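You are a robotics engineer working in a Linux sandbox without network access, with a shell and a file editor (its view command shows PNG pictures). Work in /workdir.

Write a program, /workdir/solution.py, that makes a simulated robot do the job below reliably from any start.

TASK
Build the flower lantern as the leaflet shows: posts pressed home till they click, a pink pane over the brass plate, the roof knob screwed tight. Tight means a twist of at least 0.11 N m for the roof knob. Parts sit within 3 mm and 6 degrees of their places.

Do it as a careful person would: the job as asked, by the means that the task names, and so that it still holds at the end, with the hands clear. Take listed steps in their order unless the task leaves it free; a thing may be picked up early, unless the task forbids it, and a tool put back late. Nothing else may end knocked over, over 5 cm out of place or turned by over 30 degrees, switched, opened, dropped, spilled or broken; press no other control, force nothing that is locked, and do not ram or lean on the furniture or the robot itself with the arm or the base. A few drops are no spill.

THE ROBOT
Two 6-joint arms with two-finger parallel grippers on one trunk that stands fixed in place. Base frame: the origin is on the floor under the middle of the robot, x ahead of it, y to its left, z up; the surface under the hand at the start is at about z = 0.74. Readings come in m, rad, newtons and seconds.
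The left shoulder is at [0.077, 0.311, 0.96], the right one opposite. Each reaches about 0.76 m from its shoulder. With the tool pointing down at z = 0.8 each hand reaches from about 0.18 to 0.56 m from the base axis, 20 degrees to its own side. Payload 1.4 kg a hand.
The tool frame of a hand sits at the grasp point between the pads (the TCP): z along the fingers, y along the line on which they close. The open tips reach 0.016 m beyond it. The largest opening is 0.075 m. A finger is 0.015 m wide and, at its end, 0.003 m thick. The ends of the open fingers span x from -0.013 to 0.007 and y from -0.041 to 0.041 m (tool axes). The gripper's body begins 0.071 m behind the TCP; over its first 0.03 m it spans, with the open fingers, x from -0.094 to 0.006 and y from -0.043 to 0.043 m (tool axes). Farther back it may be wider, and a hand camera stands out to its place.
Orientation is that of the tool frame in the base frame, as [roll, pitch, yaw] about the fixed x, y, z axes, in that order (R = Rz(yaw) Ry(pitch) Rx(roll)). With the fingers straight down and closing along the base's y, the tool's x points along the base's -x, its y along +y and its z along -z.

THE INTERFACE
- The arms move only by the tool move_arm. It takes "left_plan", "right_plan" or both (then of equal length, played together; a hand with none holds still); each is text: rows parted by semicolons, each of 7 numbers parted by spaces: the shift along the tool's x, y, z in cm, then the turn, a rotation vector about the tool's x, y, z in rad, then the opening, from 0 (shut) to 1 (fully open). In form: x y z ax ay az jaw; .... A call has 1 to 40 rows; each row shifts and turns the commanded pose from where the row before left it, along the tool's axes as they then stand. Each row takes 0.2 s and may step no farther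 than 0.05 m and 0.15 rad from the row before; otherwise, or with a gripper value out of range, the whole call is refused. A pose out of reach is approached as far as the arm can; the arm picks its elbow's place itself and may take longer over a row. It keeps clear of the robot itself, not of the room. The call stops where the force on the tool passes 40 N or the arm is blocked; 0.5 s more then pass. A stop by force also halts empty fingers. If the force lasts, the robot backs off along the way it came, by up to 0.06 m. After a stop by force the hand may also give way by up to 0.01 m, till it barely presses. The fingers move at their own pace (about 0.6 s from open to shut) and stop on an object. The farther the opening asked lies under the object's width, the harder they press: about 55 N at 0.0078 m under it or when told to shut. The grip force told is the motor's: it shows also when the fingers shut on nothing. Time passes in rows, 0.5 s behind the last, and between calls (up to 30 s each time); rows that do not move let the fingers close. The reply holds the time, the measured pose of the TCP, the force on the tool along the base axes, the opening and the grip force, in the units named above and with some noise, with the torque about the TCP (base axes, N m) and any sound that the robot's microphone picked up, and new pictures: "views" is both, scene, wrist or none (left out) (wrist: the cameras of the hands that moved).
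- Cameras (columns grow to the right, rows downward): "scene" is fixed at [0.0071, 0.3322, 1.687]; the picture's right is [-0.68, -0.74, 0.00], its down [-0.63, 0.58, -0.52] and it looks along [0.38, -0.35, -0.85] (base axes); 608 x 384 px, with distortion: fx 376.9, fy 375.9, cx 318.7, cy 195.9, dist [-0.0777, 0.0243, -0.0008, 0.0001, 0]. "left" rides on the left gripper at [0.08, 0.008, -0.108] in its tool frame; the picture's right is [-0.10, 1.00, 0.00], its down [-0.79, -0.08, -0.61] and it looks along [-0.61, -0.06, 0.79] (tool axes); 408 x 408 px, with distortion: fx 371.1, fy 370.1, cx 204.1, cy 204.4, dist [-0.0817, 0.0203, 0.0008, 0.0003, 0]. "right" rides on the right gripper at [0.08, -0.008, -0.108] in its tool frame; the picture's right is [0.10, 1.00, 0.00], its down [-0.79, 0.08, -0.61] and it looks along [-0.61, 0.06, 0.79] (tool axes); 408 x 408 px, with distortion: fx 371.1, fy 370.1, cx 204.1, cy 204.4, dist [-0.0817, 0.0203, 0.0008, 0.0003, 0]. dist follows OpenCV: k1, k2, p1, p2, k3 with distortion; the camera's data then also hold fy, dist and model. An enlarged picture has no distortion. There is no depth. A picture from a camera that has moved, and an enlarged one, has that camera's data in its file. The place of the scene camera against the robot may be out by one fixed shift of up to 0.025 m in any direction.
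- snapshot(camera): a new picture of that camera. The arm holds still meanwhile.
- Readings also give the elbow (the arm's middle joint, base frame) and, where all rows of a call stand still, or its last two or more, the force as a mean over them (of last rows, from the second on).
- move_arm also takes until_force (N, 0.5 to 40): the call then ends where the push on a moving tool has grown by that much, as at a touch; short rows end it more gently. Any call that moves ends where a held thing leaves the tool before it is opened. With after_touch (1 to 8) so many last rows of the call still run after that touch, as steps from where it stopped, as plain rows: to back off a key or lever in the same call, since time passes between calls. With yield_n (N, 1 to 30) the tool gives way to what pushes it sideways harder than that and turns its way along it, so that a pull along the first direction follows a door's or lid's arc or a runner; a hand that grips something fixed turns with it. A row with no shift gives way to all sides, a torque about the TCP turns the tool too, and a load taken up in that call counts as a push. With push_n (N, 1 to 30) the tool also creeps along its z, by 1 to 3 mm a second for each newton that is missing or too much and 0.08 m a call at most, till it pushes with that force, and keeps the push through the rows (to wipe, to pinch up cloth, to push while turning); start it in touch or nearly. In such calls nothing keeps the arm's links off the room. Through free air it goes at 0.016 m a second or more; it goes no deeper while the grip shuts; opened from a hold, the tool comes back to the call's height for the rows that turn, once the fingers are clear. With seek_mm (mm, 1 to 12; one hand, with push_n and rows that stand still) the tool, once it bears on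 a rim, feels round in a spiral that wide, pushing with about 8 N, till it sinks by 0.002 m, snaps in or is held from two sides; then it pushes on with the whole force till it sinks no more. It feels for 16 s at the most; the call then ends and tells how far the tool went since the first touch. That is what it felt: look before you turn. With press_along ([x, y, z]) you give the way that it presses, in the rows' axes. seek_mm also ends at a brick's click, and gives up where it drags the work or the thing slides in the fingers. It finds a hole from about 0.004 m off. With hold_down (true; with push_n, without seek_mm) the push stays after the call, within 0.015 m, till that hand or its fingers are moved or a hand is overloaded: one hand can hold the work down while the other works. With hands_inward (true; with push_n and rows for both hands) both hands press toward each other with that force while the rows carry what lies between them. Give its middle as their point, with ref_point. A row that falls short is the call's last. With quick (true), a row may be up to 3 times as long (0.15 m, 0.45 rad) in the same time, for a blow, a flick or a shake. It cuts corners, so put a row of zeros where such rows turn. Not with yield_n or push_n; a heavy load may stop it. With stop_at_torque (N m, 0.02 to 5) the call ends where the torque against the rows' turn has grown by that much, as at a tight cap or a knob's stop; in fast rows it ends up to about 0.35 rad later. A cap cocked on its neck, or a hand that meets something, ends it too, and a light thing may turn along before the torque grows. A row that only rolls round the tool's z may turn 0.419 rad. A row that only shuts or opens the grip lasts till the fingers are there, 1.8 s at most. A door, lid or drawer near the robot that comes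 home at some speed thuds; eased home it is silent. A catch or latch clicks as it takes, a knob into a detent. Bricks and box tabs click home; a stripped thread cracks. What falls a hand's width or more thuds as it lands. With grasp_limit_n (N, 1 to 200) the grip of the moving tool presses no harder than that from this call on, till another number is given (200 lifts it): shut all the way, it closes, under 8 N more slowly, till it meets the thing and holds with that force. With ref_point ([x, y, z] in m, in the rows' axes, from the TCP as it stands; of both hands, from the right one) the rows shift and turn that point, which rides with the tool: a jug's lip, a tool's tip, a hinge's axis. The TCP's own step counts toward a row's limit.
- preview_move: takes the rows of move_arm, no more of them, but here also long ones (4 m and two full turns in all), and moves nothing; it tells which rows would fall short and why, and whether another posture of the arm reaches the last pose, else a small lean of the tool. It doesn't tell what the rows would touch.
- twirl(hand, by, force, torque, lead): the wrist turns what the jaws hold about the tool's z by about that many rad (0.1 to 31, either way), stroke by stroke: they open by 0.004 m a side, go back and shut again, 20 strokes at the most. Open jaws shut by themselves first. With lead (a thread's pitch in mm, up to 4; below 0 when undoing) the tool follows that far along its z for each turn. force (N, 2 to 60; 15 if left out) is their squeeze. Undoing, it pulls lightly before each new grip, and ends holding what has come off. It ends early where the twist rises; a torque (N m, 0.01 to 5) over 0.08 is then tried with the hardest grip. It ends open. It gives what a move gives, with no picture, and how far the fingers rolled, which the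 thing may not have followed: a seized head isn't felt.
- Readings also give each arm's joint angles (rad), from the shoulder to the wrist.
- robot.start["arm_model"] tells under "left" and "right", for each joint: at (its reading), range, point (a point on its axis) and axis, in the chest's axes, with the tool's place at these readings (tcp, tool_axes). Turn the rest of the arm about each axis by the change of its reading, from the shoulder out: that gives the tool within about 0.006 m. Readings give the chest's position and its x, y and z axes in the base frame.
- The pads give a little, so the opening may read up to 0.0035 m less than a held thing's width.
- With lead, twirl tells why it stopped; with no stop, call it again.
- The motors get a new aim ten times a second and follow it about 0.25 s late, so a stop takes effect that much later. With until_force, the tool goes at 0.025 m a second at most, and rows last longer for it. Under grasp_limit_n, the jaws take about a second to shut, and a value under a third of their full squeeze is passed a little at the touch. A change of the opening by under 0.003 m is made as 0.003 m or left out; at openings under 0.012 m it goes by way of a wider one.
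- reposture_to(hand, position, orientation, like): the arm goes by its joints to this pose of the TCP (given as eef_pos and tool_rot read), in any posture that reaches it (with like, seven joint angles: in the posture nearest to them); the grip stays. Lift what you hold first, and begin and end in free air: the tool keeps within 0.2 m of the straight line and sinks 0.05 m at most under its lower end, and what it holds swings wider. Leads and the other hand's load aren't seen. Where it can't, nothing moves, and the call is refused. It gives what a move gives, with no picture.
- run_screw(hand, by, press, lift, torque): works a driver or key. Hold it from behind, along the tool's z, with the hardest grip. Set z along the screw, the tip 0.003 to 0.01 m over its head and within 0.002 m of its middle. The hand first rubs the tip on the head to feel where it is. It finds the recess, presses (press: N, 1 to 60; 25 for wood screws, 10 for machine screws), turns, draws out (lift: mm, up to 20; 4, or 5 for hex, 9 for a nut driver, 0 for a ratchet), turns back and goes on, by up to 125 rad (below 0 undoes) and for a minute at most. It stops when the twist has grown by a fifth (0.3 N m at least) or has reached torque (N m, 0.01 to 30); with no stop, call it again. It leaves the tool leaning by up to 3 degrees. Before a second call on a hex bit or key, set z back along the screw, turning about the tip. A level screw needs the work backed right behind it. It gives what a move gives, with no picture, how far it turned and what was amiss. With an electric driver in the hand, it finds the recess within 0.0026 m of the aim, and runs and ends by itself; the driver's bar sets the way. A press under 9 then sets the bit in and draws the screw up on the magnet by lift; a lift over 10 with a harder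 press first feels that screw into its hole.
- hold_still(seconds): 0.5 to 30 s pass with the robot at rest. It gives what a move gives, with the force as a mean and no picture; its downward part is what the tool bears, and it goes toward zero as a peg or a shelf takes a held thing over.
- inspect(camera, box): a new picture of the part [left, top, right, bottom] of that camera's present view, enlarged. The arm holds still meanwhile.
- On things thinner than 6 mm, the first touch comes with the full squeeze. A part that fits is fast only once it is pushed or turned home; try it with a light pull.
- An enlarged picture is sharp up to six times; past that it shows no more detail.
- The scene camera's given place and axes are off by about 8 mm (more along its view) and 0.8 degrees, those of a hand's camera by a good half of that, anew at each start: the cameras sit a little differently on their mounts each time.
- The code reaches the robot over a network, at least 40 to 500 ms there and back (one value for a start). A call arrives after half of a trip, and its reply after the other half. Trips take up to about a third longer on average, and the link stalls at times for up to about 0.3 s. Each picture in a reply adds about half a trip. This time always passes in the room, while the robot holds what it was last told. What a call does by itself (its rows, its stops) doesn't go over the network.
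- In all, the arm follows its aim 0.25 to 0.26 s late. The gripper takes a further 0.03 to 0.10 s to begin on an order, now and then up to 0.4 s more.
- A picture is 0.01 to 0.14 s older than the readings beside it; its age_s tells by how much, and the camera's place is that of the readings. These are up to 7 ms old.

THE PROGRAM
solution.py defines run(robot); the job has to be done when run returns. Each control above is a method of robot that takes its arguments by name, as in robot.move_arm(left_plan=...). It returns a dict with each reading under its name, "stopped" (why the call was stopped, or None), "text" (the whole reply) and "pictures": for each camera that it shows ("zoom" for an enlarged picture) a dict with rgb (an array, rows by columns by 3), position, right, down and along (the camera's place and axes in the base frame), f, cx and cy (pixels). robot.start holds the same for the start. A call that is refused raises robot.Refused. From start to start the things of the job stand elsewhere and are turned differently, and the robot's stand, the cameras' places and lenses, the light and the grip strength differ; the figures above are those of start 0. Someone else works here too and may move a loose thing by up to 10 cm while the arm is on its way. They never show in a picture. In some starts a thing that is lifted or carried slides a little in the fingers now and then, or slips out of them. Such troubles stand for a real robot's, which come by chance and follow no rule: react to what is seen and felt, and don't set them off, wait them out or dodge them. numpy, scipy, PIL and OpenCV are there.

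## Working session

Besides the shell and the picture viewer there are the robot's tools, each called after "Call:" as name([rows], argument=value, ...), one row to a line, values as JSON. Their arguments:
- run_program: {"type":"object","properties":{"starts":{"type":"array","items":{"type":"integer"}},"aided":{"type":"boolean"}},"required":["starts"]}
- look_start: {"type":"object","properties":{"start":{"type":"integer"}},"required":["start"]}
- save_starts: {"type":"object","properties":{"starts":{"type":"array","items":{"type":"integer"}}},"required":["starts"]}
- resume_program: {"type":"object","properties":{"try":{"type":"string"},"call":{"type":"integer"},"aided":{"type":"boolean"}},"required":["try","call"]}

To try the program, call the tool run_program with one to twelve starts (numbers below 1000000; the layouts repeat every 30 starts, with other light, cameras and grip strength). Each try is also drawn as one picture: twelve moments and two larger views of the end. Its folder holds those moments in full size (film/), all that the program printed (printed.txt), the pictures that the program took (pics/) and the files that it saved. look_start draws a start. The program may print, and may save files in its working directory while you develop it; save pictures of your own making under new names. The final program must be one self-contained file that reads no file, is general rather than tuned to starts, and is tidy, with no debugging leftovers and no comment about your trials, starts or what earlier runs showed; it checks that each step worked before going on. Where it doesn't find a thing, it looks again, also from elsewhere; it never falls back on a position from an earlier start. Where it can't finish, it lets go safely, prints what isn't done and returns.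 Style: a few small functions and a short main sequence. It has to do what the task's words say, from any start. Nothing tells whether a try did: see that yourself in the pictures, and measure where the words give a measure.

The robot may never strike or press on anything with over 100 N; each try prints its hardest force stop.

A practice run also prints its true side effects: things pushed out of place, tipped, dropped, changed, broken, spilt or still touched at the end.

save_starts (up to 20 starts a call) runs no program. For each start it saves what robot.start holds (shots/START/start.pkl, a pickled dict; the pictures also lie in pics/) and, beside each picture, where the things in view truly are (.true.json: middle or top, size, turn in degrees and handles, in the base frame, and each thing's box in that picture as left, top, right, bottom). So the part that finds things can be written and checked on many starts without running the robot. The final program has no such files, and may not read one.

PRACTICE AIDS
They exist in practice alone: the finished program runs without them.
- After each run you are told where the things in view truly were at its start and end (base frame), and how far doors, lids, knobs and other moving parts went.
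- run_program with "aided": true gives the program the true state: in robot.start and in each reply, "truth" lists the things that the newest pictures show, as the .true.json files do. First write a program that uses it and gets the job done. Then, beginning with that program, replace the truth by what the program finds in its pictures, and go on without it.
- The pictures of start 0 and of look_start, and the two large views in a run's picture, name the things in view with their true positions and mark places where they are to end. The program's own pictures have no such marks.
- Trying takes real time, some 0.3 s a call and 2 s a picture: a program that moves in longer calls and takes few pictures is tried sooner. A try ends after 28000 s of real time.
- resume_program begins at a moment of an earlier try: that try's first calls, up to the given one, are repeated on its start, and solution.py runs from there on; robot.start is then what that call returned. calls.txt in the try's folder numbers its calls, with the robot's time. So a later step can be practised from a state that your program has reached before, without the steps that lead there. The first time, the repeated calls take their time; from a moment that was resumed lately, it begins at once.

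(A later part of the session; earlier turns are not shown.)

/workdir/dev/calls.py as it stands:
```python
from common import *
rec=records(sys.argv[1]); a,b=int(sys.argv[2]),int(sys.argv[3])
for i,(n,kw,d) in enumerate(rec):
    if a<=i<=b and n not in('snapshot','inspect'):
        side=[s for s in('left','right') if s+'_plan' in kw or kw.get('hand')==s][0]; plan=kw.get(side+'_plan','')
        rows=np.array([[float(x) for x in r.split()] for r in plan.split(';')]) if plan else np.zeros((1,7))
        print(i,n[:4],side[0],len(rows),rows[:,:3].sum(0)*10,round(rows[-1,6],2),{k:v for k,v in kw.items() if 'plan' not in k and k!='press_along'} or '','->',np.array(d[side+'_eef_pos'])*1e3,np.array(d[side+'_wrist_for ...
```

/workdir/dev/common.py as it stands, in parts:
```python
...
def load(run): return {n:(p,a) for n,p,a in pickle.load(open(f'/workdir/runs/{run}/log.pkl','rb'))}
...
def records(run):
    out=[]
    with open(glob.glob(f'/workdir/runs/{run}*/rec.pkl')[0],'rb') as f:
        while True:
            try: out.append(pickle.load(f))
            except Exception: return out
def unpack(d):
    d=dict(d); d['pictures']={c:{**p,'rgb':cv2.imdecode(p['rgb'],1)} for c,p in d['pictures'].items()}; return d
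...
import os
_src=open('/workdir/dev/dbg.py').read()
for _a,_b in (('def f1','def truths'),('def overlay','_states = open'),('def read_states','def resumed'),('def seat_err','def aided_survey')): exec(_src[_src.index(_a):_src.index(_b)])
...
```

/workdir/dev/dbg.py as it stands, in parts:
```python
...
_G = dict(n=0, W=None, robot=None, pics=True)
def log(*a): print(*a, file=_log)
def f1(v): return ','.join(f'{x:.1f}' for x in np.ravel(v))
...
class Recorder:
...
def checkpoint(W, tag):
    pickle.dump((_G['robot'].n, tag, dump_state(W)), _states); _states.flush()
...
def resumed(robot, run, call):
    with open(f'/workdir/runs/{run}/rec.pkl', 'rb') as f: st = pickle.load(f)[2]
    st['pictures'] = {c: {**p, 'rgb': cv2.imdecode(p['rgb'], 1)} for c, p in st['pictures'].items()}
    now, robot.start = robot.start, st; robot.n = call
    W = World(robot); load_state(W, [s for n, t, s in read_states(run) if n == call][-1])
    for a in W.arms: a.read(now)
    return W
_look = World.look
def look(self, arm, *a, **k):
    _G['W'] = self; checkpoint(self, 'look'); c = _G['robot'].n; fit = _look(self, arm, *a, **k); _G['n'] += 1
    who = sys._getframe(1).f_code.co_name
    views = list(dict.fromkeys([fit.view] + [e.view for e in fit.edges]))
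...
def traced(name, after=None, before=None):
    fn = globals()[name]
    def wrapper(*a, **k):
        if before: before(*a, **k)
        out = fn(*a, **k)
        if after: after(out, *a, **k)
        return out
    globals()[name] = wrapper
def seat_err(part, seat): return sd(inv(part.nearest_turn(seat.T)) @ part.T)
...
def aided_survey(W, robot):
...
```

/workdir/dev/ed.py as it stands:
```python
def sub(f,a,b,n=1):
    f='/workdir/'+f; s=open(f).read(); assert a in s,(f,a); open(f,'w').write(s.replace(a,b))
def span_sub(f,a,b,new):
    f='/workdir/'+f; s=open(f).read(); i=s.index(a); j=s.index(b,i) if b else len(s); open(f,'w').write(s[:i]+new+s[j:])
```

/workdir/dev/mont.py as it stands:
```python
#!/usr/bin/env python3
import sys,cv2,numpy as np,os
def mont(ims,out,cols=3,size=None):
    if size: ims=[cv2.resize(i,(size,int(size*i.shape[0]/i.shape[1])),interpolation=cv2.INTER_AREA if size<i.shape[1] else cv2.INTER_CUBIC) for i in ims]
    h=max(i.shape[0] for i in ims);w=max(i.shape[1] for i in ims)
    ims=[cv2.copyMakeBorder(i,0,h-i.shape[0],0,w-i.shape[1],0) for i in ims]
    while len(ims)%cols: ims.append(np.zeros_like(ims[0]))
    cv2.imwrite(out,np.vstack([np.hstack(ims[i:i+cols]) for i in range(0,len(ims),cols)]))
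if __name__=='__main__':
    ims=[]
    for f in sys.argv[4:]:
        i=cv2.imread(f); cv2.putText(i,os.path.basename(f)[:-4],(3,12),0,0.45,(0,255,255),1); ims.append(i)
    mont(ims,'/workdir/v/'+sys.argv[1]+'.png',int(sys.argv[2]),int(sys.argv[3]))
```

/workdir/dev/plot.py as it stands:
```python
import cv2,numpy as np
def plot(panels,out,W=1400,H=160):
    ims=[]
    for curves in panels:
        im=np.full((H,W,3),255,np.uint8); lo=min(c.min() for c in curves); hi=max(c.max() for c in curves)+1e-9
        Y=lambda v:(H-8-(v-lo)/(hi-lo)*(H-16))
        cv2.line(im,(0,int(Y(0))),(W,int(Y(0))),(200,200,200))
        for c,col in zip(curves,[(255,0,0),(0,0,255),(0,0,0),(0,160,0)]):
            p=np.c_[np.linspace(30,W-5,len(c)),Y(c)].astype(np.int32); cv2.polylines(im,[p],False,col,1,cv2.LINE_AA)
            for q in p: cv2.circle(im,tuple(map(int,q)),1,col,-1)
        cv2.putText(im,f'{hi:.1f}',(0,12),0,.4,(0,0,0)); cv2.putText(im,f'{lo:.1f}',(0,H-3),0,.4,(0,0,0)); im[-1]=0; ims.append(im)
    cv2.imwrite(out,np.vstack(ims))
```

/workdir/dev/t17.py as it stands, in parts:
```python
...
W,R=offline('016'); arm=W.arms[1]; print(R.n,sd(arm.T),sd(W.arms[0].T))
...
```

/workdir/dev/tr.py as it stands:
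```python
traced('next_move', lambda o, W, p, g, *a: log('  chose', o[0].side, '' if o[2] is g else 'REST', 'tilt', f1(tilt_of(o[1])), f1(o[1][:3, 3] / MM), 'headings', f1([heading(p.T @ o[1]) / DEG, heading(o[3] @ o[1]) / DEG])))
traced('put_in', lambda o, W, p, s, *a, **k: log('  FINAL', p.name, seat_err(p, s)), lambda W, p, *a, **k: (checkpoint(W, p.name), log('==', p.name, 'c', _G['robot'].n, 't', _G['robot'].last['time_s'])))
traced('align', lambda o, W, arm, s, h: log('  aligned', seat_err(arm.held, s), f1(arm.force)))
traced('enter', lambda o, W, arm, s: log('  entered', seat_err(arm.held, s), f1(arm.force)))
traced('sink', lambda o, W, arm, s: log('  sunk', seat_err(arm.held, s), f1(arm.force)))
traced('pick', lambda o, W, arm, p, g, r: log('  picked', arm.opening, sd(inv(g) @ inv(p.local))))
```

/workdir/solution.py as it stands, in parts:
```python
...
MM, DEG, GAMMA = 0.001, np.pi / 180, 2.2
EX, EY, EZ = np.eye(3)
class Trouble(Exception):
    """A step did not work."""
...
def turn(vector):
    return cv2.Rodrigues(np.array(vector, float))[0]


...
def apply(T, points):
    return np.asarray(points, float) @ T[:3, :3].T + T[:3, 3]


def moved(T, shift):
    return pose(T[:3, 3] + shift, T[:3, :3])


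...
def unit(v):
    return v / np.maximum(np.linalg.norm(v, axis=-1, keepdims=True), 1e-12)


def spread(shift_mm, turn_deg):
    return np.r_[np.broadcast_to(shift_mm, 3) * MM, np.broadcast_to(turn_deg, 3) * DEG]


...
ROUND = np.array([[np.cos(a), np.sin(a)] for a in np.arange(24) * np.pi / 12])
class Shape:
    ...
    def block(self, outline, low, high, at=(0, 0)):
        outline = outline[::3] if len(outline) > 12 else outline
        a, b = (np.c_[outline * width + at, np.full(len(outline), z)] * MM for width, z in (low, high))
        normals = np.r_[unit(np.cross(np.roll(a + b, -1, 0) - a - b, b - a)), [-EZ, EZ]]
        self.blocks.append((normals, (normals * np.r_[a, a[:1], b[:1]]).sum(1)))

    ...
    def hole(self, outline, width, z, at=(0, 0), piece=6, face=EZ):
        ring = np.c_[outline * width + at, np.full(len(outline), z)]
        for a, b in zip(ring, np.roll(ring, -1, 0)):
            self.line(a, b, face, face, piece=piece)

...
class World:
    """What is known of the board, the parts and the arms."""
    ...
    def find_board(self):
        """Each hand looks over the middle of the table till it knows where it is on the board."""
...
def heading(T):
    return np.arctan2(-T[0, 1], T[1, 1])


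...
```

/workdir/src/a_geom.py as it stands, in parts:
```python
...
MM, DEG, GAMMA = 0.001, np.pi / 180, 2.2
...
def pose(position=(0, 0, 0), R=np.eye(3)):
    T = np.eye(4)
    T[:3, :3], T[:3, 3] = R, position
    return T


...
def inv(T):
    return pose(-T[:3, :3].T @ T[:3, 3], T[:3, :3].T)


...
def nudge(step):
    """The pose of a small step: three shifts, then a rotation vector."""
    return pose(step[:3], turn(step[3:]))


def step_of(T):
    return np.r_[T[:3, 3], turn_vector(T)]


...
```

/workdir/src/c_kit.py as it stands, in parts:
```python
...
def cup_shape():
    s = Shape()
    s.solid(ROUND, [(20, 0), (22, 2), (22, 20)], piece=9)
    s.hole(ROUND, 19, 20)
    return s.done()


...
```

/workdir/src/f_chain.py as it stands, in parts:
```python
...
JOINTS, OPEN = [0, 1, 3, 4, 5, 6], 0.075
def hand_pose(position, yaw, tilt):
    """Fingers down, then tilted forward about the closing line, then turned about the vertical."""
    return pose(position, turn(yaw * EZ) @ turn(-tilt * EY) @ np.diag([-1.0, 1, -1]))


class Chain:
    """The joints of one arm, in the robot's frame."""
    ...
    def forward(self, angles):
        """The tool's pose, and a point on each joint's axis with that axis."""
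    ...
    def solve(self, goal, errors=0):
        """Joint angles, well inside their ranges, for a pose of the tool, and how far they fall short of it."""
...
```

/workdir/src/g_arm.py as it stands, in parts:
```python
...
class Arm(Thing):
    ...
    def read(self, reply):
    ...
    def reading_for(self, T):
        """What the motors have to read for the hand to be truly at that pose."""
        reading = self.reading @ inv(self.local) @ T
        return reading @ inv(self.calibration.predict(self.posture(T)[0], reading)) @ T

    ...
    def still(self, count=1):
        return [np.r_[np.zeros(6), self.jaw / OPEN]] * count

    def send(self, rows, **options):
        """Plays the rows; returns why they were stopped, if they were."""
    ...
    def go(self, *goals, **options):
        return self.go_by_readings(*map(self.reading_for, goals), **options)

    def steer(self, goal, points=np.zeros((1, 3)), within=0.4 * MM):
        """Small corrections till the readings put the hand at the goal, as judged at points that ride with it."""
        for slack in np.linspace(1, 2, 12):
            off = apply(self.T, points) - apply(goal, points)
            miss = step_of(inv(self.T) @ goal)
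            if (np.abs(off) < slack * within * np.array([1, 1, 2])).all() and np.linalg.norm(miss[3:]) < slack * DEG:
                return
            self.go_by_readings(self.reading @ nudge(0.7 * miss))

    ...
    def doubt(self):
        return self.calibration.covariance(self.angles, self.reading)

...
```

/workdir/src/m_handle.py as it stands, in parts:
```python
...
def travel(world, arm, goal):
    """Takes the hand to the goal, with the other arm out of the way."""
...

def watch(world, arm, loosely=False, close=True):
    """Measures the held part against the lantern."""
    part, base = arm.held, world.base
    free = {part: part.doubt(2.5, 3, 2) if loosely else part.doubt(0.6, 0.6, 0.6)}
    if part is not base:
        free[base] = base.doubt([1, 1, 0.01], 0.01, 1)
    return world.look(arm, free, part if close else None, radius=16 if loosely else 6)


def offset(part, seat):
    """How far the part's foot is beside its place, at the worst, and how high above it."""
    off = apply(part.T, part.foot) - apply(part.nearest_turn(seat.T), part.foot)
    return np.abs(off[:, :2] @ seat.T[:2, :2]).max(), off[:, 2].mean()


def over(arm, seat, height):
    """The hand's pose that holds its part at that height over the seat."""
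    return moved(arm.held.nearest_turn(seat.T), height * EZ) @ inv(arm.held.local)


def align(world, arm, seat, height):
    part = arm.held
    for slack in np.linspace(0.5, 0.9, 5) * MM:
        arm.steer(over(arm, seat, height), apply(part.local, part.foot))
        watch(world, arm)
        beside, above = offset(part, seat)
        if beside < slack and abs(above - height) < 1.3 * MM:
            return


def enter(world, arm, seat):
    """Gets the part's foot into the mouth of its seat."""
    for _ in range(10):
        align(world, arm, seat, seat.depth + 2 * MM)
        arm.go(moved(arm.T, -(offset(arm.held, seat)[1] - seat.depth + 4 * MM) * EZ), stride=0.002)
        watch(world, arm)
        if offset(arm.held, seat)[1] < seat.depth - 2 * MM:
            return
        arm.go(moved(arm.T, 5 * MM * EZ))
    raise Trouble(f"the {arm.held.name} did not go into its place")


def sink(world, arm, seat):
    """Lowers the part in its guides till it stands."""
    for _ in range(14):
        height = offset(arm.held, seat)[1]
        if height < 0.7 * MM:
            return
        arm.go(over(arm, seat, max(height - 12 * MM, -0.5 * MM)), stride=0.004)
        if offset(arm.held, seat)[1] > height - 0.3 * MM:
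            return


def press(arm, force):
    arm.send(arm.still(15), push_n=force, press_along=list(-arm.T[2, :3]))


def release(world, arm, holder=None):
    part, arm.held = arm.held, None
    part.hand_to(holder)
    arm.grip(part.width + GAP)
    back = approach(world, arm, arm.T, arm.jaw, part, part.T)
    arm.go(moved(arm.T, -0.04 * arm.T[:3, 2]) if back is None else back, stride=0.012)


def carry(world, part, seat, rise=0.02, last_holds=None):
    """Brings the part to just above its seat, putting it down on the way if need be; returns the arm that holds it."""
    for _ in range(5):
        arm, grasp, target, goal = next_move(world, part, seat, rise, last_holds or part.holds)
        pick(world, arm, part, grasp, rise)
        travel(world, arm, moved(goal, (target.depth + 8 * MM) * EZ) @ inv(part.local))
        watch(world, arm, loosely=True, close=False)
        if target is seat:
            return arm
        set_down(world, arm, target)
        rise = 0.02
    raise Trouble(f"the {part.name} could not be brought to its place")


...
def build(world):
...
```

```bash
cd /workdir/runs; sed -n '/picked/,$p' 019*/log.txt | cut -c1-170 | head -24; cd 019*; ls n00[3-7]* | tr '\n' ' '
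```

```text
  picked 0.0428 -0.3,0.1,-0.9,0.3,0.1,-0.2
  n0036 watch r board 66/69  0.7,-0.6,-0.1,0.2,0.2,0.0 | cup 33/54 0.6,-2.2,1.5,0.6,0.1,-0.0 | base 125/156 0.2,-0.1,-0.0,-0.0,-0.0,0.1
  n0042 watch r board 59/62  0.1,0.0,-0.5,-0.0,0.0,-0.0 | cup 51/103 0.0,0.0,0.2,0.0,-0.2,0.0 | base 142/182 0.1,0.1,-0.0,-0.0,-0.0,-0.0
  n0046 watch r board 60/63  -0.1,-0.2,-0.2,0.0,-0.0,-0.0 | cup 50/104 0.0,-0.0,0.0,0.1,-0.2,0.0 | base 137/180 -0.0,-0.0,-0.0,-0.0,-0.0,0.0
  aligned 0.1,0.6,9.0,0.0,-0.3,-0.0 -4.7,-2.6,-0.9
  n0049 watch r board 59/62  -0.4,-0.1,-0.7,0.0,-0.1,-0.0 | cup 48/104 0.0,-0.2,0.1,-0.0,-0.1,0.0 | base 139/184 0.1,0.0,-0.0,-0.0,0.0,0.0
  n0056 watch r board 62/64  0.5,0.0,-0.1,0.1,0.1,-0.1 | cup 50/104 -0.0,-0.1,0.1,0.0,0.0,-0.0 | base 142/182 0.0,-0.1,-0.0,-0.0,-0.0,0.0
  n0070 watch r board 60/62  0.2,-0.1,-0.1,-0.0,0.1,0.0 | cup 51/103 0.0,-0.1,0.1,0.1,-0.0,-0.0 | base 137/183 -0.1,0.0,-0.0,-0.0,-0.0,-0.0
  n0082 watch r board 62/64  -0.1,-0.4,-0.2,-0.0,-0.0,-0.0 | cup 51/103 0.0,-0.1,0.1,0.1,-0.1,0.0 | base 137/177 0.1,0.1,-0.0,-0.0,-0.0,-0.0
  aligned 0.3,0.6,8.6,0.3,-0.1,0.0 5.6,1.5,1.7
  n0085 watch r board 60/62  -0.9,-0.2,-1.1,0.0,-0.2,-0.0 | cup 43/102 0.1,-0.2,0.1,0.3,-0.3,-0.0 | base 138/182 0.2,0.1,-0.0,-0.0,0.0,0.1
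  n0088 watch r board 60/62  0.7,0.0,0.5,-0.0,0.1,-0.0 | cup 48/102 -0.1,-0.0,0.3,0.5,0.0,0.0 | base 132/179 -0.2,-0.1,0.0,-0.0,-0.0,0.0
  aligned 0.3,-0.2,8.1,1.1,-0.3,-0.0 2.8,1.0,2.0
  n0091 watch r board 61/62  -0.7,-0.4,-0.7,0.0,-0.1,0.0 | cup 37/102 0.1,0.5,0.2,-0.1,0.0,-0.0 | base 135/181 0.3,0.2,-0.0,-0.0,0.0,-0.0
  n0102 watch r board 62/63  0.2,0.2,0.2,-0.0,0.0,-0.0 | cup 33/102 0.0,0.0,0.1,0.2,-0.0,-0.0 | base 140/179 -0.1,-0.1,-0.0,-0.0,-0.0,0.0
  n0105 watch r board 62/63  0.1,0.1,-0.1,0.0,0.0,-0.0 | cup 34/96 -0.6,0.1,0.4,0.3,-0.1,0.0 | base 144/179 0.1,-0.0,-0.0,-0.0,0.0,0.0
  n0110 watch r board 61/62  -0.3,1.2,-0.3,-0.1,-0.0,-0.2 | cup 35/100 -0.0,0.1,-0.0,0.2,-0.2,0.0 | base 141/177 0.0,-0.1,-0.0,-0.0,0.0,0.0
  n0116 watch r board 63/64  -0.2,0.6,-0.3,-0.1,-0.0,-0.0 | cup 35/100 0.0,0.0,0.0,0.1,-0.1,0.0 | base 139/176 0.1,0.0,-0.0,-0.0,-0.0,-0.0
  n0121 watch r board 62/63  -0.2,0.6,-0.3,-0.1,-0.0,-0.0 | cup 35/100 0.0,-0.1,0.0,0.1,-0.4,-0.0 | base 140/176 0.0,-0.0,-0.0,-0.0,-0.0,0.0
  aligned -0.8,0.5,8.5,0.3,-0.3,0.0 -5.4,-2.2,3.5
  n0124 watch r board 62/62  -0.8,0.2,-0.7,-0.0,-0.2,-0.0 | cup 24/100 -0.3,-0.2,-0.3,0.1,-0.1,-0.0 | base 144/180 -0.0,0.2,-0.0,-0.0,0.0,-0.0
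  n0130 watch r board 63/63  0.4,0.7,0.3,-0.1,0.1,-0.1 | cup 25/100 -0.0,-0.2,0.1,-0.0,-0.0,-0.0 | base 140/179 -0.1,-0.0,-0.0,-0.0,0.0,-0.0
  n0136 watch r board 60/61  0.1,-0.8,0.1,0.1,-0.0,0.1 | cup 32/100 0.1,-0.2,0.1,0.1,0.1,0.0 | base 144/178 -0.1,0.0,-0.0,-0.0,-0.0,-0.0
  n0142 watch r board 60/61  0.0,-0.3,-0.1,0.0,0.0,-0.0 | cup 35/102 -0.1,-0.2,0.1,-0.0,0.2,0.0 | base 135/174 0.0,-0.0,-0.0,-0.0,-0.0,-0.1
n0033a.jpg n0036a.jpg n0042a.jpg n0042b.jpg n0046a.jpg n0046b.jpg n0049a.jpg n0049b.jpg n0056a.jpg n0056b.jpg n0070a.jpg n0070b.jpg 
```

```bash
cd /workdir/runs/019*; ../../dev/mont.py a 3 408 n0033a.jpg n0036a.jpg n0046b.jpg n0049b.jpg n0085b.jpg n0124b.jpg; cd ../../dev; python3 calls.py 019 34 62 | cut -c1-120
```

```text
35 move r 3 [ -5.87   0.32 -19.08] 0.0  -> [403.1 105.2 785. ] [-0.6  1.2 -2.5] 0.0428  
36 move r 10 [  48.4  -225.37  -42.4 ] 0.0  -> [ 489.1 -109.   805.8] [ 6.4  3.  -0.9] 0.0428  
38 move r 2 [-2.58  0.59  4.84] 0.0  -> [ 492.3 -106.1  805.5] [-6.6 -2.7 -1.3] 0.0428  
39 move r 2 [ 0.33 -0.19  3.77] 0.0  -> [ 492.6 -106.   802.4] [-5.1 -2.3  0.2] 0.0428  
40 move r 2 [-0.16 -0.18  1.63] 0.0  -> [ 495.3 -104.5  801.3] [-5.4 -2.4 -0.3] 0.0428  
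41 move r 2 [ 1.63 -0.2   0.2 ] 0.0  -> [ 494.4 -105.6  801.2] [1.1 0.6 0. ] 0.0428  
42 move r 2 [0.79 0.16 0.37] 0.0  -> [ 493.1 -106.   799.9] [1.1 0.9 0.4] 0.0428  
45 move r 2 [-0.48 -0.05  0.22] 0.0  -> [ 493.  -106.1  799.8] [ 0.6 -0.1  0.3] 0.0428  
46 move r 2 [-0.58 -0.04  0.15] 0.0  -> [ 494.2 -105.3  800.6] [-4.7 -2.6 -0.9] 0.0428  
49 move r 5 [ 2.05 -0.11  6.61] 0.0  -> [ 492.3 -106.2  797.3] [-2.1 -1.2  6.2] 0.0428  
52 move r 2 [-1.26  0.19 -4.89] 0.0  -> [ 492.  -105.6  798. ] [ 0.3 -0.3  0.5] 0.0428  
53 move r 2 [-1.27 -0.68 -0.39] 0.0  -> [ 492.3 -106.   798.2] [3.2 1.6 0.4] 0.0428  
54 move r 2 [-1.25 -0.36 -0.34] 0.0  -> [ 494.5 -106.   799.6] [-9.1 -3.6  0. ] 0.0428  
55 move r 2 [0.25 0.37 0.01] 0.0  -> [ 493.  -105.8  798.6] [3.3 1.5 0.5] 0.0428  
56 move r 2 [-0.77 -0.3  -0.46] 0.0  -> [ 493.8 -105.7  799.1] [-4.2 -1.8 -0.5] 0.0428  
59 move r 2 [-0.54 -0.19 -0.18] 0.0  -> [ 494.  -106.3  799.5] [ 5.1  1.6 -0.3] 0.0428  
60 move r 2 [-0.44  0.24  0.09] 0.0  -> [ 494.  -106.3  799.5] [ 4.3  2.4 -1. ] 0.0428  
61 move r 2 [-0.43  0.23  0.08] 0.0  -> [ 495.4 -104.9  800.7] [-5.  -1.8 -1.3] 0.0428  
62 move r 2 [ 1.14 -0.17  0.46] 0.0  -> [ 495.7 -104.4  800.6] [-3.6 -1.2  0. ] 0.0428  
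```

View /workdir/v/a.png

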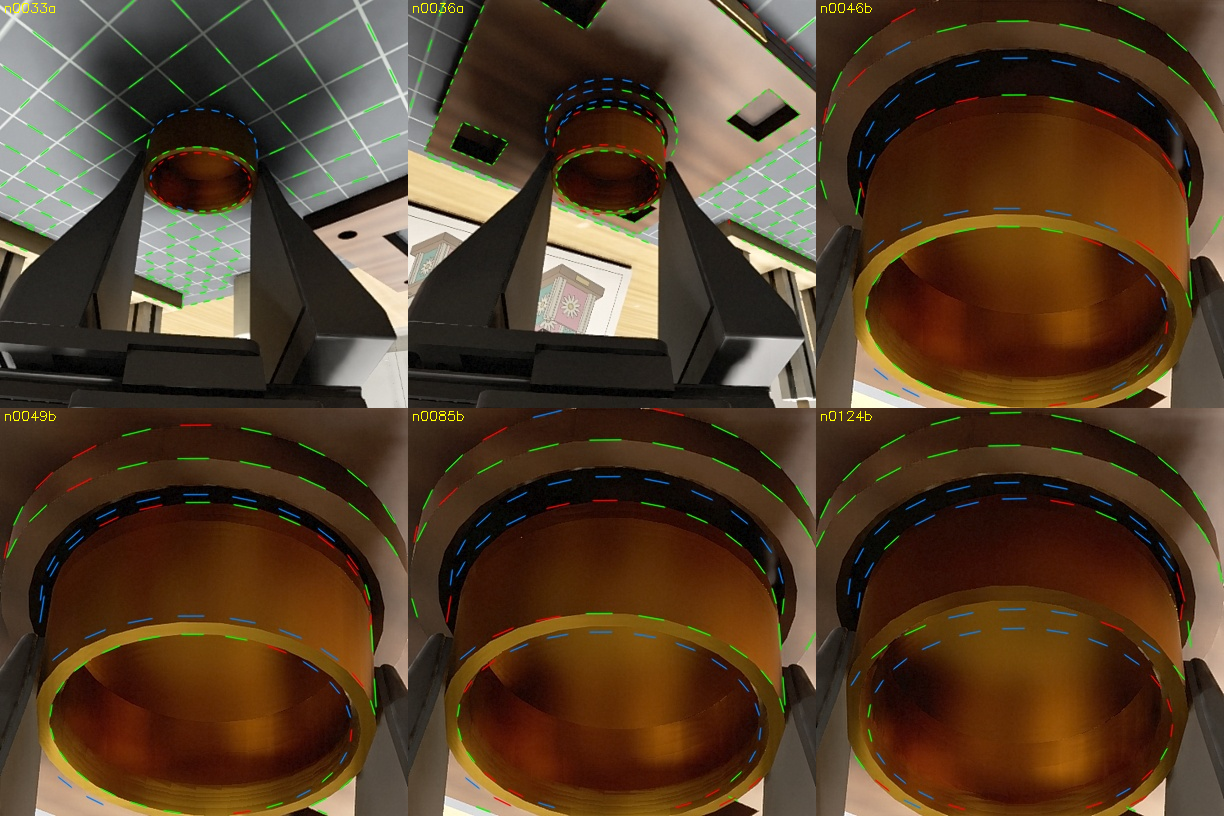

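```bash
cd /workdir/dev; cat > t15.py <<'E'
from common import *
from plot import plot
rec=records('015'); side='right'
C=Chain(unpack(rec[0][2]),side); Q=[];G=[];TA=[];TT=[]; cmd=None
snaps=[i for i,(n,kw,d) in enumerate(rec) if n=='snapshot']
first=[i for i,j in zip(snaps,snaps[1:]+[9999]) if j-i>50][0]
for i,(n,kw,d) in enumerate(rec):
    if n=='move_arm' and side+'_plan' in kw:
        q=np.array(d[side+'_joint angles'])[JOINTS]
        T=pose(d[side+'_eef_pos'],Rotation.from_euler('xyz',d[side+'_tool_rot']).as_matrix())
        if i<first: cmd=T; T0=T; q0=q; continue
        if len(Q)>183: break
        for r in kw[side+'_plan'].split(';'): cmd=cmd@nudge(np.array([float(x) for x in r.split()])[:6]*[.01,.01,.01,1,1,1])
        F,p,ax=C.forward(q0); J=np.c_[np.cross(ax,F[:3,3]-p),ax].T; R=T0[:3,:3]
        f=lambda X:np.linalg.solve(J,np.r_[R@step_of(inv(T0)@X)[:3],R@step_of(inv(T0)@X)[3:]])*1e3
        Q.append(f(cmd));G.append(f(T));TA.append(-J.T@np.r_[d[side+'_wrist_force'],d[side+'_moment']]); TT.append(d['time_s'])
Q,G,TA=map(np.array,(Q,G,TA))
n=76
print(np.diff(TT[:n]))
plot([[Q[:n,j],G[:n,j],TA[:n,j]*k] for j,k in zip(range(4),(4,4,2,20))],'/workdir/v/a.png',1200,230)
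E
python3 t15.py
```

```text
[0.9 0.9 0.9 0.8 0.9 0.9 0.9 2.7 2.6 2.7 2.7 2.7 2.7 1.1 1.  1.1 1.1 1.1 1.1 1.1 1.  1.1 1.1 1.1 1.1 1.  1.1 1.1 1.1 1.1 1.1 1.  1.1 1.1 1.1 1.1 1.1 1.  1.1 1.1 1.1 1.1 1.  1.1 1.1 1.1 1.1 1.  1.1
 1.1 1.1 1.1 1.  1.1 1.1 1.1 1.1 1.1 1.  1.1 1.1 1.1 1.1 1.1 1.  1.1 1.1 1.1 1.1 1.1 1.  1.1 1.1 1.1 1.1]
```

View /workdir/v/a.png

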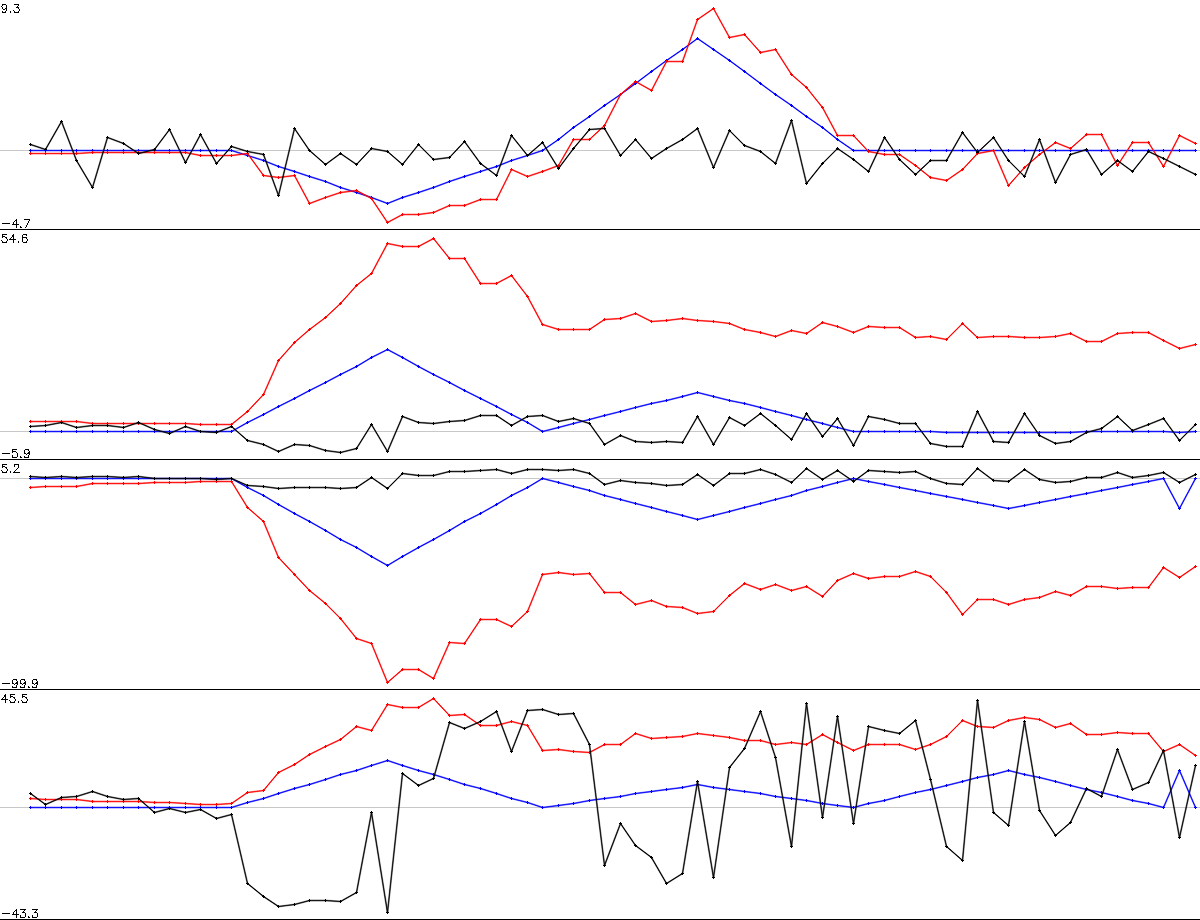

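```bash
cd /workdir/runs; grep -v '^  n0' 015*/log.txt | cut -c1-260 | head -24
```

```text
still1 -0.1,0.0,-0.1 -0.1,0.0,-0.2 -0.1,0.0,-0.2 -0.1,0.0,-0.2 -0.2,0.0,-0.3 -0.2,0.0,-0.3 -0.2,0.0,-0.3 -0.2,0.0,-0.3
still10 -0.2,0.0,-0.4 -0.2,0.0,-0.4 -0.2,0.0,-0.5 -0.2,-0.1,-0.5 -0.2,-0.1,-0.5 -0.2,-0.1,-0.4
ramp01 0.9,0.5,0.9 1.9,0.4,0.5 2.9,1.0,0.3 3.2,1.4,0.1 3.7,0.8,0.4 3.7,1.2,0.5 3.8,1.6,0.4 4.1,2.0,0.6 4.3,2.0,-0.5 5.4,1.9,0.4
ramp0-1 4.7,1.6,-0.7 5.1,1.6,-0.7 5.4,1.6,-0.7 3.7,1.0,-2.5 4.1,1.0,-2.4 3.4,0.7,-2.0 3.8,0.7,-2.0 4.1,1.7,-2.1 3.8,1.1,-1.2 3.0,0.7,-2.2
ramp11 2.7,0.4,-1.7 2.9,0.8,-1.5 2.9,0.4,-1.6 3.8,0.9,-0.6 3.4,1.4,-0.7 3.4,1.6,0.1 3.7,0.9,0.6 3.8,1.6,1.1 3.9,1.2,1.1 3.7,2.2,2.0
ramp1-1 3.5,2.9,1.9 2.4,1.9,0.3 1.5,1.8,-0.3 2.5,2.1,0.8 2.3,2.5,0.6 2.9,2.3,0.5 2.9,2.3,0.5 3.2,2.1,0.3 2.5,1.2,-1.2 2.7,1.7,-1.2
ramp21 2.6,1.3,-1.8 2.6,1.2,-2.2 2.6,1.2,-2.6 2.8,0.9,-2.4 3.0,0.6,-2.3 4.1,1.0,-0.5 4.6,1.6,-0.2 3.6,1.7,-0.6 3.6,1.8,-1.2 4.1,0.8,-0.9
ramp2-1 3.0,0.7,-1.0 2.8,1.1,-0.8 2.7,1.4,-1.3 2.9,1.3,-0.7 2.8,1.8,-0.5 2.8,1.8,-0.1 3.0,1.0,-0.5 2.8,1.5,-0.2 2.8,1.5,0.2 2.7,0.8,-0.8
cycle4,2,{'still': 0} 2.7,1.6,-0.5 2.2,1.2,0.2 4.5,1.5,1.4 3.3,1.6,1.0 1.4,0.7,-1.1 0.8,0.4,-1.6
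cycle4,10,{'still': 0} 3.0,1.9,1.1 1.1,0.9,-1.9 1.8,0.4,-0.8 0.5,0.7,-1.2 0.0,-0.3,-1.3 0.1,0.0,-1.6
cycle10,3,{'still': 0} 0.6,-0.5,-0.7 0.9,0.2,1.3 1.4,0.0,1.6 0.8,0.0,1.7 1.0,-0.9,-0.5 -0.2,-1.3,-2.0
cycle10,20,{'still': 0} -0.5,-1.6,-1.9 -1.3,-1.4,-1.1 -0.3,-1.7,1.5 -1.8,-2.5,-1.7 -2.4,-2.9,-2.4 -2.8,-3.3,-1.9
cycle10,3,{'still': 8} -4.5,-4.1,-1.9 -2.3,-4.4,0.0 -2.4,-3.9,-0.7 -3.2,-5.3,-1.0 -1.6,-3.6,1.3 -1.3,-3.2,0.3
cycle10,3,{'still': 0, 'until_force': 15} -2.6,-3.1,-0.1 -2.0,-2.7,-0.4 -3.1,-3.2,-1.5 -3.0,-3.1,0.1 -2.1,-3.4,0.0 -1.4,-2.8,0.4
down -2.1,-3.8,-1.7 -1.3,-3.0,0.1 -1.2,-2.9,0.6 -1.5,-3.3,0.0 -1.9,-3.7,-0.7 -1.5,-3.3,-0.1 -2.1,-3.7,-0.4 -1.3,-2.9,0.3 -1.0,-2.9,0.2 0.0,-2.9,0.7 0.3,-2.7,0.2 -0.2,-3.2,-0.1
downU -1.0,-4.9,-3.8 -0.5,-4.9,-2.3 -0.4,-4.5,-1.5 0.0,-3.3,-1.0 -0.1,-3.2,0.7 -1.2,-4.0,-1.4 -1.3,-3.7,-0.8 -0.4,-3.6,0.1 -0.8,-3.6,-0.2 -1.0,-4.0,-0.2 0.0,-3.9,0.7 0.0,-4.3,-0.5
downS -0.9,-4.1,-1.2 -0.5,-4.2,-0.7 1.4,-3.1,0.5 0.6,-3.4,0.4 0.8,-3.7,2.2 1.1,-2.4,2.5 1.9,-2.4,3.4 1.7,-3.4,2.9 1.8,-2.9,3.1 2.3,-2.9,4.4 2.6,-2.4,4.1 2.0,-2.7,4.1
touch stopped in row 8 (right hand): the force on the tool changed by as much as was asked; the commanded pose now lies on the row's line, as far along as the tool got [-108.97  -35.83   28.04] [-0.3 -0.3 -0.6]
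[-108.74  -35.95   27.79] 179.47103671473556 [ 81.31  -7.82 -98.69]
```

```bash
cd /workdir/dev; python3 - <<'E'
from ed import *
sub('src/c_kit.py','s.hole(ROUND, 19, 20)','s.hole(ROUND, 20.2, 20)')
span_sub('src/m_handle.py','def watch','def offset','''def in_hand(arm, down, ahead, pitch):
    """The covariance of the held part's pose, if it may have slid down or ahead, or pitched between the pads."""
    pads = inv(arm.held.T) @ pose(apply(arm.T, 8 * MM * EZ), turn(heading(arm.T) * EZ))
    R, p = pads[:3, :3], pads[:3, 3]
    J = np.block([[R, np.cross(p, R.T).T], [np.zeros((3, 3)), R]]) * spread([ahead, 0.3, down], [0.3, pitch, 0.3])
    return J @ J.T


def watch(world, arm, down=0.5, ahead=0.05, pitch=0.7, close=True):
    """Measures the held part against the lantern."""
    part, base = arm.held, world.base
    free = {base: base.doubt([1, 1, 0.01], 0.01, 1)} | {part: in_hand(arm, down, ahead, pitch)}
    return world.look(arm, free, part if close else None, radius=5 + 4 * pitch)


''')
span_sub('src/m_handle.py','def align','def release','''def align(world, arm, seat, height):
    part = arm.held
    for slack in np.linspace(0.6, 1.0, 4) * MM:
        arm.steer(over(arm, seat, height), apply(part.local, part.foot))
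        watch(world, arm)
        beside, above = offset(part, seat)
        if beside < slack and above > height - 1.5 * MM:
            return


def push_down(arm, force, seconds, **options):
    way = arm.reading_for(moved(arm.T, -0.02 * EZ))[:3, 3] - arm.reading[:3, 3]
    arm.send(arm.still(round(seconds / 0.2)), push_n=force, press_along=list(unit(way) @ arm.reading[:3, :3]), **options)


def enter(world, arm, seat):
    """Gets the part's foot into the mouth of its seat."""
    part = arm.held
    for _ in range(8):
        align(world, arm, seat, seat.depth + 2.5 * MM)
        push_down(arm, 2, 0.8)
        above = offset(part, seat)[1] - seat.depth
        if above > -3 * MM:
            sight = apply(part.T, part.foot).mean(0) - (arm.T @ arm.mount)[:3, 3]
            part.local = inv(arm.T) @ moved(part.T, -(above + 0.3 * MM) / sight[2] * sight)
            watch(world, arm, 0.1, 1, 2)
        else:
            watch(world, arm, 1.5, 0.05, 2)
            if offset(part, seat)[1] < seat.depth - 2.5 * MM:
                return
        arm.go(moved(arm.T, 4 * MM * EZ))
    raise Trouble(f"the {part.name} did not go into its place")


def sink(world, arm, seat):
    """Lowers the part in its guides till it stands."""
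    for force in (2, 2, 2, 4, 6):
        height = offset(arm.held, seat)[1]
        if height < 1 * MM:
            return
        push_down(arm, force, min(0.6 + height / 0.016, 3), yield_n=1)


''')
sub('src/m_handle.py','watch(world, arm, loosely=True, close=False)','watch(world, arm, 2.5, 0.1, 3, close=False)')
sub('src/m_handle.py','press(arm, force)','push_down(arm, force, 3)')
sub('src/m_handle.py','''    watch(world, arm)
    release''','''        watch(world, arm, 2, 0.05, 2)
    release''')
sub('src/g_arm.py','''np.linspace(1, 2, 12)''','''np.linspace(1, 2, 9)''')
sub('src/g_arm.py','''np.array([1, 1, 2])''','''np.array([1, 1, 2.5])''')
sub('dev/tr.py',"traced('enter'","""def _pd(o, arm, force, s, **k):
    if arm.held and _G.get('seat'): log('  pushed', force, seat_err(arm.held, _G['seat']), f1(arm.force))
traced('push_down', _pd)
traced('set_down', None, lambda W, arm, seat, *a, **k: _G.update(seat=seat))
traced('enter'""")
E
cat > x7.py <<'E'
RESUME = None
def run(robot):
    robot = Recorder(robot)
    if RESUME: W = resumed(robot, *RESUME)
    else: W = World(robot); W.find_board(); aided_survey(W, robot)
    try:
        build(W); checkpoint(W, 'end'); log('END', robot.n)
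    except Exception as e: log(traceback.format_exc())
E
cat > build.py <<'E'
#!/usr/bin/env python3
"""build.py [extra files | python lines...]: src/*.py (+extras) -> solution.py"""
import sys,glob,ast
s=''.join(open(f).read() for f in sorted(glob.glob('/workdir/src/*.py')))+''.join(open('/workdir/dev/'+a).read() if a.endswith('.py') else a+'\n' for a in sys.argv[1:])
ast.parse(s); open('/workdir/solution.py','w').write(s)
E
python3 - <<'E'
from ed import *
sub('dev/dbg.py',"    now, robot.start = robot.start, st; robot.n = call\n","""    now, robot.start = robot.start, st; robot.n = call
    robot.f.seek(0); robot.f.truncate()
    with open(f'/workdir/runs/{run}/rec.pkl', 'rb') as f:
        for i in range(call + 1):
            r = pickle.load(f)
            if 'left_opening' in r[2]: now = robot.last = r[2]
            pickle.dump(r if i == 0 else (r[0], r[1], {**r[2], 'pictures': {}}), robot.f)
""")
E
./build.py dbg.py tr.py x7.py "RESUME=('019_start23',28)"; head -32 ../runs/019*/calls.txt | tail -6 | cut -c1-100
```

```text
27 55.9 s move_arm
28 56.1 s snapshot
29 60.6 s move_arm
30 60.8 s snapshot
31 62.6 s move_arm
32 63.7 s move_arm
```

Call:
resume_program(try="019_start23", call=28)

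```text
start 23: the program ran to its end; ended at 146 s after 98 calls; force stops 0; side effects: lantern cup is still touched; picture: runs/020_start23/film.png
truly, at the start (base frame, m): candle cup middle [0.399, 0.12, 0.758], turned -45.0 degrees; battery candle middle [0.464, 0.259, 0.778], turned -24.0 degrees; flower pane middle [0.536, -0.252, 0.797], turned 0.0 degrees; flower pane middle [0.536, -0.312, 0.797], turned 0.0 degrees; flower pane middle [0.536, -0.432, 0.797], turned 0.0 degrees; flower pane middle [0.536, -0.372, 0.797], turned 0.0 degrees; top frame middle [0.327, 0.248, 0.753], turned 6.0 degrees; lantern roof middle [0.327, -0.411, 0.783], turned -171.0 degrees; lantern post middle [0.553, 0.23, 0.807], turned -90.0 degrees; lantern post middle [0.553, 0.17, 0.807], turned -90.0 degrees; lantern post middle [0.553, 0.11, 0.807], turned -90.0 degrees; lantern post middle [0.553, 0.05, 0.807], turned -90.0 degrees; roof knob middle [0.312, -0.294, 0.762], turned 111.0 degrees; lantern base middle [0.493, -0.1, 0.763], turned -90.0 degrees; work board middle [0.448, -0.1, 0.753], turned -90.0 degrees
truly, at the end (base frame, m): candle cup middle [0.485, -0.104, 0.795], turned -60.0 degrees; battery candle middle [0.464, 0.259, 0.778], turned -24.0 degrees; flower pane middle [0.536, -0.252, 0.797], turned 0.0 degrees; flower pane middle [0.536, -0.312, 0.797], turned 0.0 degrees; flower pane middle [0.536, -0.432, 0.797], turned 0.0 degrees; flower pane middle [0.536, -0.372, 0.797], turned 0.0 degrees; top frame middle [0.327, 0.248, 0.753], turned 6.0 degrees; lantern roof middle [0.327, -0.411, 0.783], turned -171.0 degrees; lantern post middle [0.553, 0.17, 0.807], turned -90.0 degrees; lantern post middle [0.553, 0.11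, 0.807], turned -90.0 degrees; lantern post middle [0.553, 0.05, 0.807], turned -90.0 degrees; roof knob middle [0.312, -0.294, 0.762], turned 111.0 degrees; lantern base middle [0.493, -0.1, 0.763], turned -90.0 degrees; work board middle [0.448, -0.1, 0.753], turned -90.0 degrees; lantern leaflet middle [0.766, -0.167, 0.873], turned -86.0 degrees
```

```bash
cd /workdir/runs; sed -n '/== cup/,$p' 020*/log.txt | grep -v ' watch ' | cut -c1-200
```

```text
== cup c 28 t 55.9
  chose right  tilt 20.0 -0.0,-3.1,25.4 headings 45.0,30.0
  n0029 pick r board 162/164  3.2,-0.8,1.9,0.2,0.6,-0.1 | cup 48/63 0.1,0.1,0.0,0.1,0.2,0.0
  n0033 pick r board 116/117  1.1,-0.6,0.4,0.1,0.3,-0.1 | cup 35/50 0.6,0.1,-0.1,0.1,-0.1,0.0
  picked 0.0428 0.6,-0.0,0.4,-0.1,0.1,-0.1
  aligned -0.0,-0.2,8.4,-0.0,0.0,0.0 -4.4,-1.3,-1.4
  pushed 2 0.1,-0.4,7.1,-0.0,0.0,0.0 -3.2,-1.1,0.7
  aligned 0.1,-0.3,8.4,-0.1,-0.0,0.0 -7.4,-2.9,-0.1
  pushed 2 0.1,-1.7,4.9,-0.4,-0.0,-0.0 0.8,-0.4,1.4
  aligned 0.1,-0.1,7.8,0.0,0.1,-0.0 0.6,-0.1,-2.3
  pushed 2 0.3,0.9,6.2,0.3,0.1,0.0 1.3,0.4,1.4
  aligned 0.2,-0.0,8.0,0.1,0.2,0.0 -0.9,0.0,-3.1
  pushed 2 0.0,-0.6,6.9,0.0,0.2,-0.0 2.0,1.4,0.1
  aligned 0.8,0.2,9.4,0.1,-0.0,-0.0 -5.4,-2.6,0.0
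  pushed 2 0.7,-0.3,5.9,-0.1,-0.0,-0.0 -1.8,-2.8,0.6
  aligned 0.6,-0.1,7.7,-0.1,-0.1,-0.0 0.1,-1.2,-3.0
  pushed 2 -0.1,-0.5,6.7,-0.2,-0.1,-0.0 2.6,0.9,-0.2
  aligned 0.1,-0.3,8.1,0.0,-0.0,0.0 0.4,-0.9,-3.0
  pushed 2 0.3,-0.2,7.7,0.1,-0.0,-0.0 1.7,0.7,-0.8
  aligned 0.3,0.3,10.3,-0.2,-0.2,0.0 -6.7,-2.4,-0.8
  pushed 2 0.1,-1.2,7.6,-0.6,-0.1,0.0 -3.8,-0.3,0.4
Traceback (most recent call last):
  File "solution.py", line 1469, in run
    build(W); checkpoint(W, 'end'); log('END', robot.n)
    ~~~~~^^^
  File "solution.py", line 1327, in build
    put_in(world, world.cup, Seat(upright(0, 0, DECK), base, 6))
    ~~~~~~^^^^^^^^^^^^^^^^^^^^^^^^^^^^^^^^^^^^^^^^^^^^^^^^^^^^^^
  File "solution.py", line 1429, in wrapper
    out = fn(*a, **k)
  File "solution.py", line 1299, in put_in
    set_down(world, carry(world, part, seat, rise), seat, force)
    ~~~~~~~~^^^^^^^^^^^^^^^^^^^^^^^^^^^^^^^^^^^^^^^^^^^^^^^^^^^^
  File "solution.py", line 1429, in wrapper
    out = fn(*a, **k)
  File "solution.py", line 1287, in set_down
    enter(world, arm, seat)
    ~~~~~^^^^^^^^^^^^^^^^^^
  File "solution.py", line 1429, in wrapper
    out = fn(*a, **k)
  File "solution.py", line 1250, in enter
    raise Trouble(f"the {part.name} did not go into its place")
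<run_path>.Trouble: the cup did not go into its place
```

```bash
cd /workdir/dev; cat > x8.py <<'E'
def run(robot):
    robot = Recorder(robot); W = resumed(robot, '019_start23', 28); arm = W.arms[1]
    arm.jaw = 0
    top = hand_pose([-.125, -.035, .085], 20 * DEG, 10 * DEG)
    travel(W, arm, top); W.look(arm)
    def trial(name, fn, reps=3):
        out = []
        for i in range(reps):
            arm.go(top); arm.steer(top, within=1 * MM); a = arm.T; fn(); out.append(f1((arm.T[:3, 3] - a[:3, 3]) / MM))
        log(name, ' | '.join(out), f1(arm.force))
    for force, secs in ((2, .8), (2, 1.6), (2, 3), (4, .8), (4, 1.6), (8, .8), (8, 1.6)):
        trial(f'push {force} {secs}', lambda: push_down(arm, force, secs))
    trial('push 4 1.6 yield', lambda: push_down(arm, 4, 1.6, yield_n=1))
    for stride, n in ((.005, 8), (.001, 8), (.0004, 8)):
        trial(f'plain {stride}', lambda: arm.go(moved(arm.T, -4.9 * MM * EZ), stride=stride), n)
    trial('until', lambda: arm.go(moved(arm.T, -4.9 * MM * EZ), stride=.001, until_force=6), 8)
    trial('yield', lambda: arm.go(moved(arm.T, -4.9 * MM * EZ), stride=.001, yield_n=1), 8)
    top = hand_pose([-.125, -.035, .022], 20 * DEG, 10 * DEG); arm.go(top); W.look(arm)
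    tip = lambda: min(apply(arm.T, np.array([[7, 0, 16], [-8, 0, 16]]) * MM)[:, 2]) / MM
    for force, secs in ((2, 3), (2, 3), (4, 3), (8, 3)):
        arm.go(top); t = tip(); push_down(arm, force, secs); log('touch', force, f1([t, tip()]), f1(arm.force)); arm.send(arm.still(3)); log('   later', f1(tip()), f1(arm.force))
    W.look(arm); log(f1(tip())); log(arm.reply['text'])
    for u in (3, 5, 8):
        arm.go(top); t = tip(); s = arm.go(moved(arm.T, -12 * MM * EZ), stride=.001, until_force=u); log('until', u, bool(s), f1([t, tip()]), f1(arm.force))
    arm.go(top)
E
./build.py dbg.py x8.py
```

```text
(no output)
```

Call:
resume_program(try="019_start23", call=28)

```text
start 23: the program ran to its end; ended at 338 s after 180 calls; force stops 0; side effects: none; picture: runs/021_start23/film.png
truly, at the start (base frame, m): candle cup middle [0.399, 0.12, 0.758], turned -45.0 degrees; battery candle middle [0.464, 0.259, 0.778], turned -24.0 degrees; flower pane middle [0.536, -0.252, 0.797], turned 0.0 degrees; flower pane middle [0.536, -0.312, 0.797], turned 0.0 degrees; flower pane middle [0.536, -0.432, 0.797], turned 0.0 degrees; flower pane middle [0.536, -0.372, 0.797], turned 0.0 degrees; top frame middle [0.327, 0.248, 0.753], turned 6.0 degrees; lantern roof middle [0.327, -0.411, 0.783], turned -171.0 degrees; lantern post middle [0.553, 0.23, 0.807], turned -90.0 degrees; lantern post middle [0.553, 0.17, 0.807], turned -90.0 degrees; lantern post middle [0.553, 0.11, 0.807], turned -90.0 degrees; lantern post middle [0.553, 0.05, 0.807], turned -90.0 degrees; roof knob middle [0.312, -0.294, 0.762], turned 111.0 degrees; lantern base middle [0.493, -0.1, 0.763], turned -90.0 degrees; work board middle [0.448, -0.1, 0.753], turned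 -90.0 degrees
truly, at the end (base frame, m): candle cup middle [0.399, 0.12, 0.758], turned -45.0 degrees; battery candle middle [0.464, 0.259, 0.778], turned -24.0 degrees; flower pane middle [0.536, -0.252, 0.797], turned 0.0 degrees; flower pane middle [0.536, -0.312, 0.797], turned 0.0 degrees; flower pane middle [0.536, -0.432, 0.797], turned 0.0 degrees; flower pane middle [0.536, -0.372, 0.797], turned 0.0 degrees; top frame middle [0.327, 0.248, 0.753], turned 6.0 degrees; lantern roof middle [0.327, -0.411, 0.783], turned -171.0 degrees; lantern post middle [0.553, 0.23, 0.807], turned -90.0 degrees; lantern post middle [0.553, 0.17, 0.807], turned -90.0 degrees; lantern post middle [0.553, 0.11, 0.807], turned -90.0 degrees; lantern post middle [0.553, 0.05, 0.807], turned -90.0 degrees; roof knob middle [0.312, -0.294, 0.762], turned 111.0 degrees; work board middle [0.448, -0.1, 0.753], turned -90.0 degrees; lantern base middle [0.493, -0.1, 0.763], turned -90.0 degrees; lantern leaflet middle [0.766, -0.167, 0.873], turned -86.0 degrees
```

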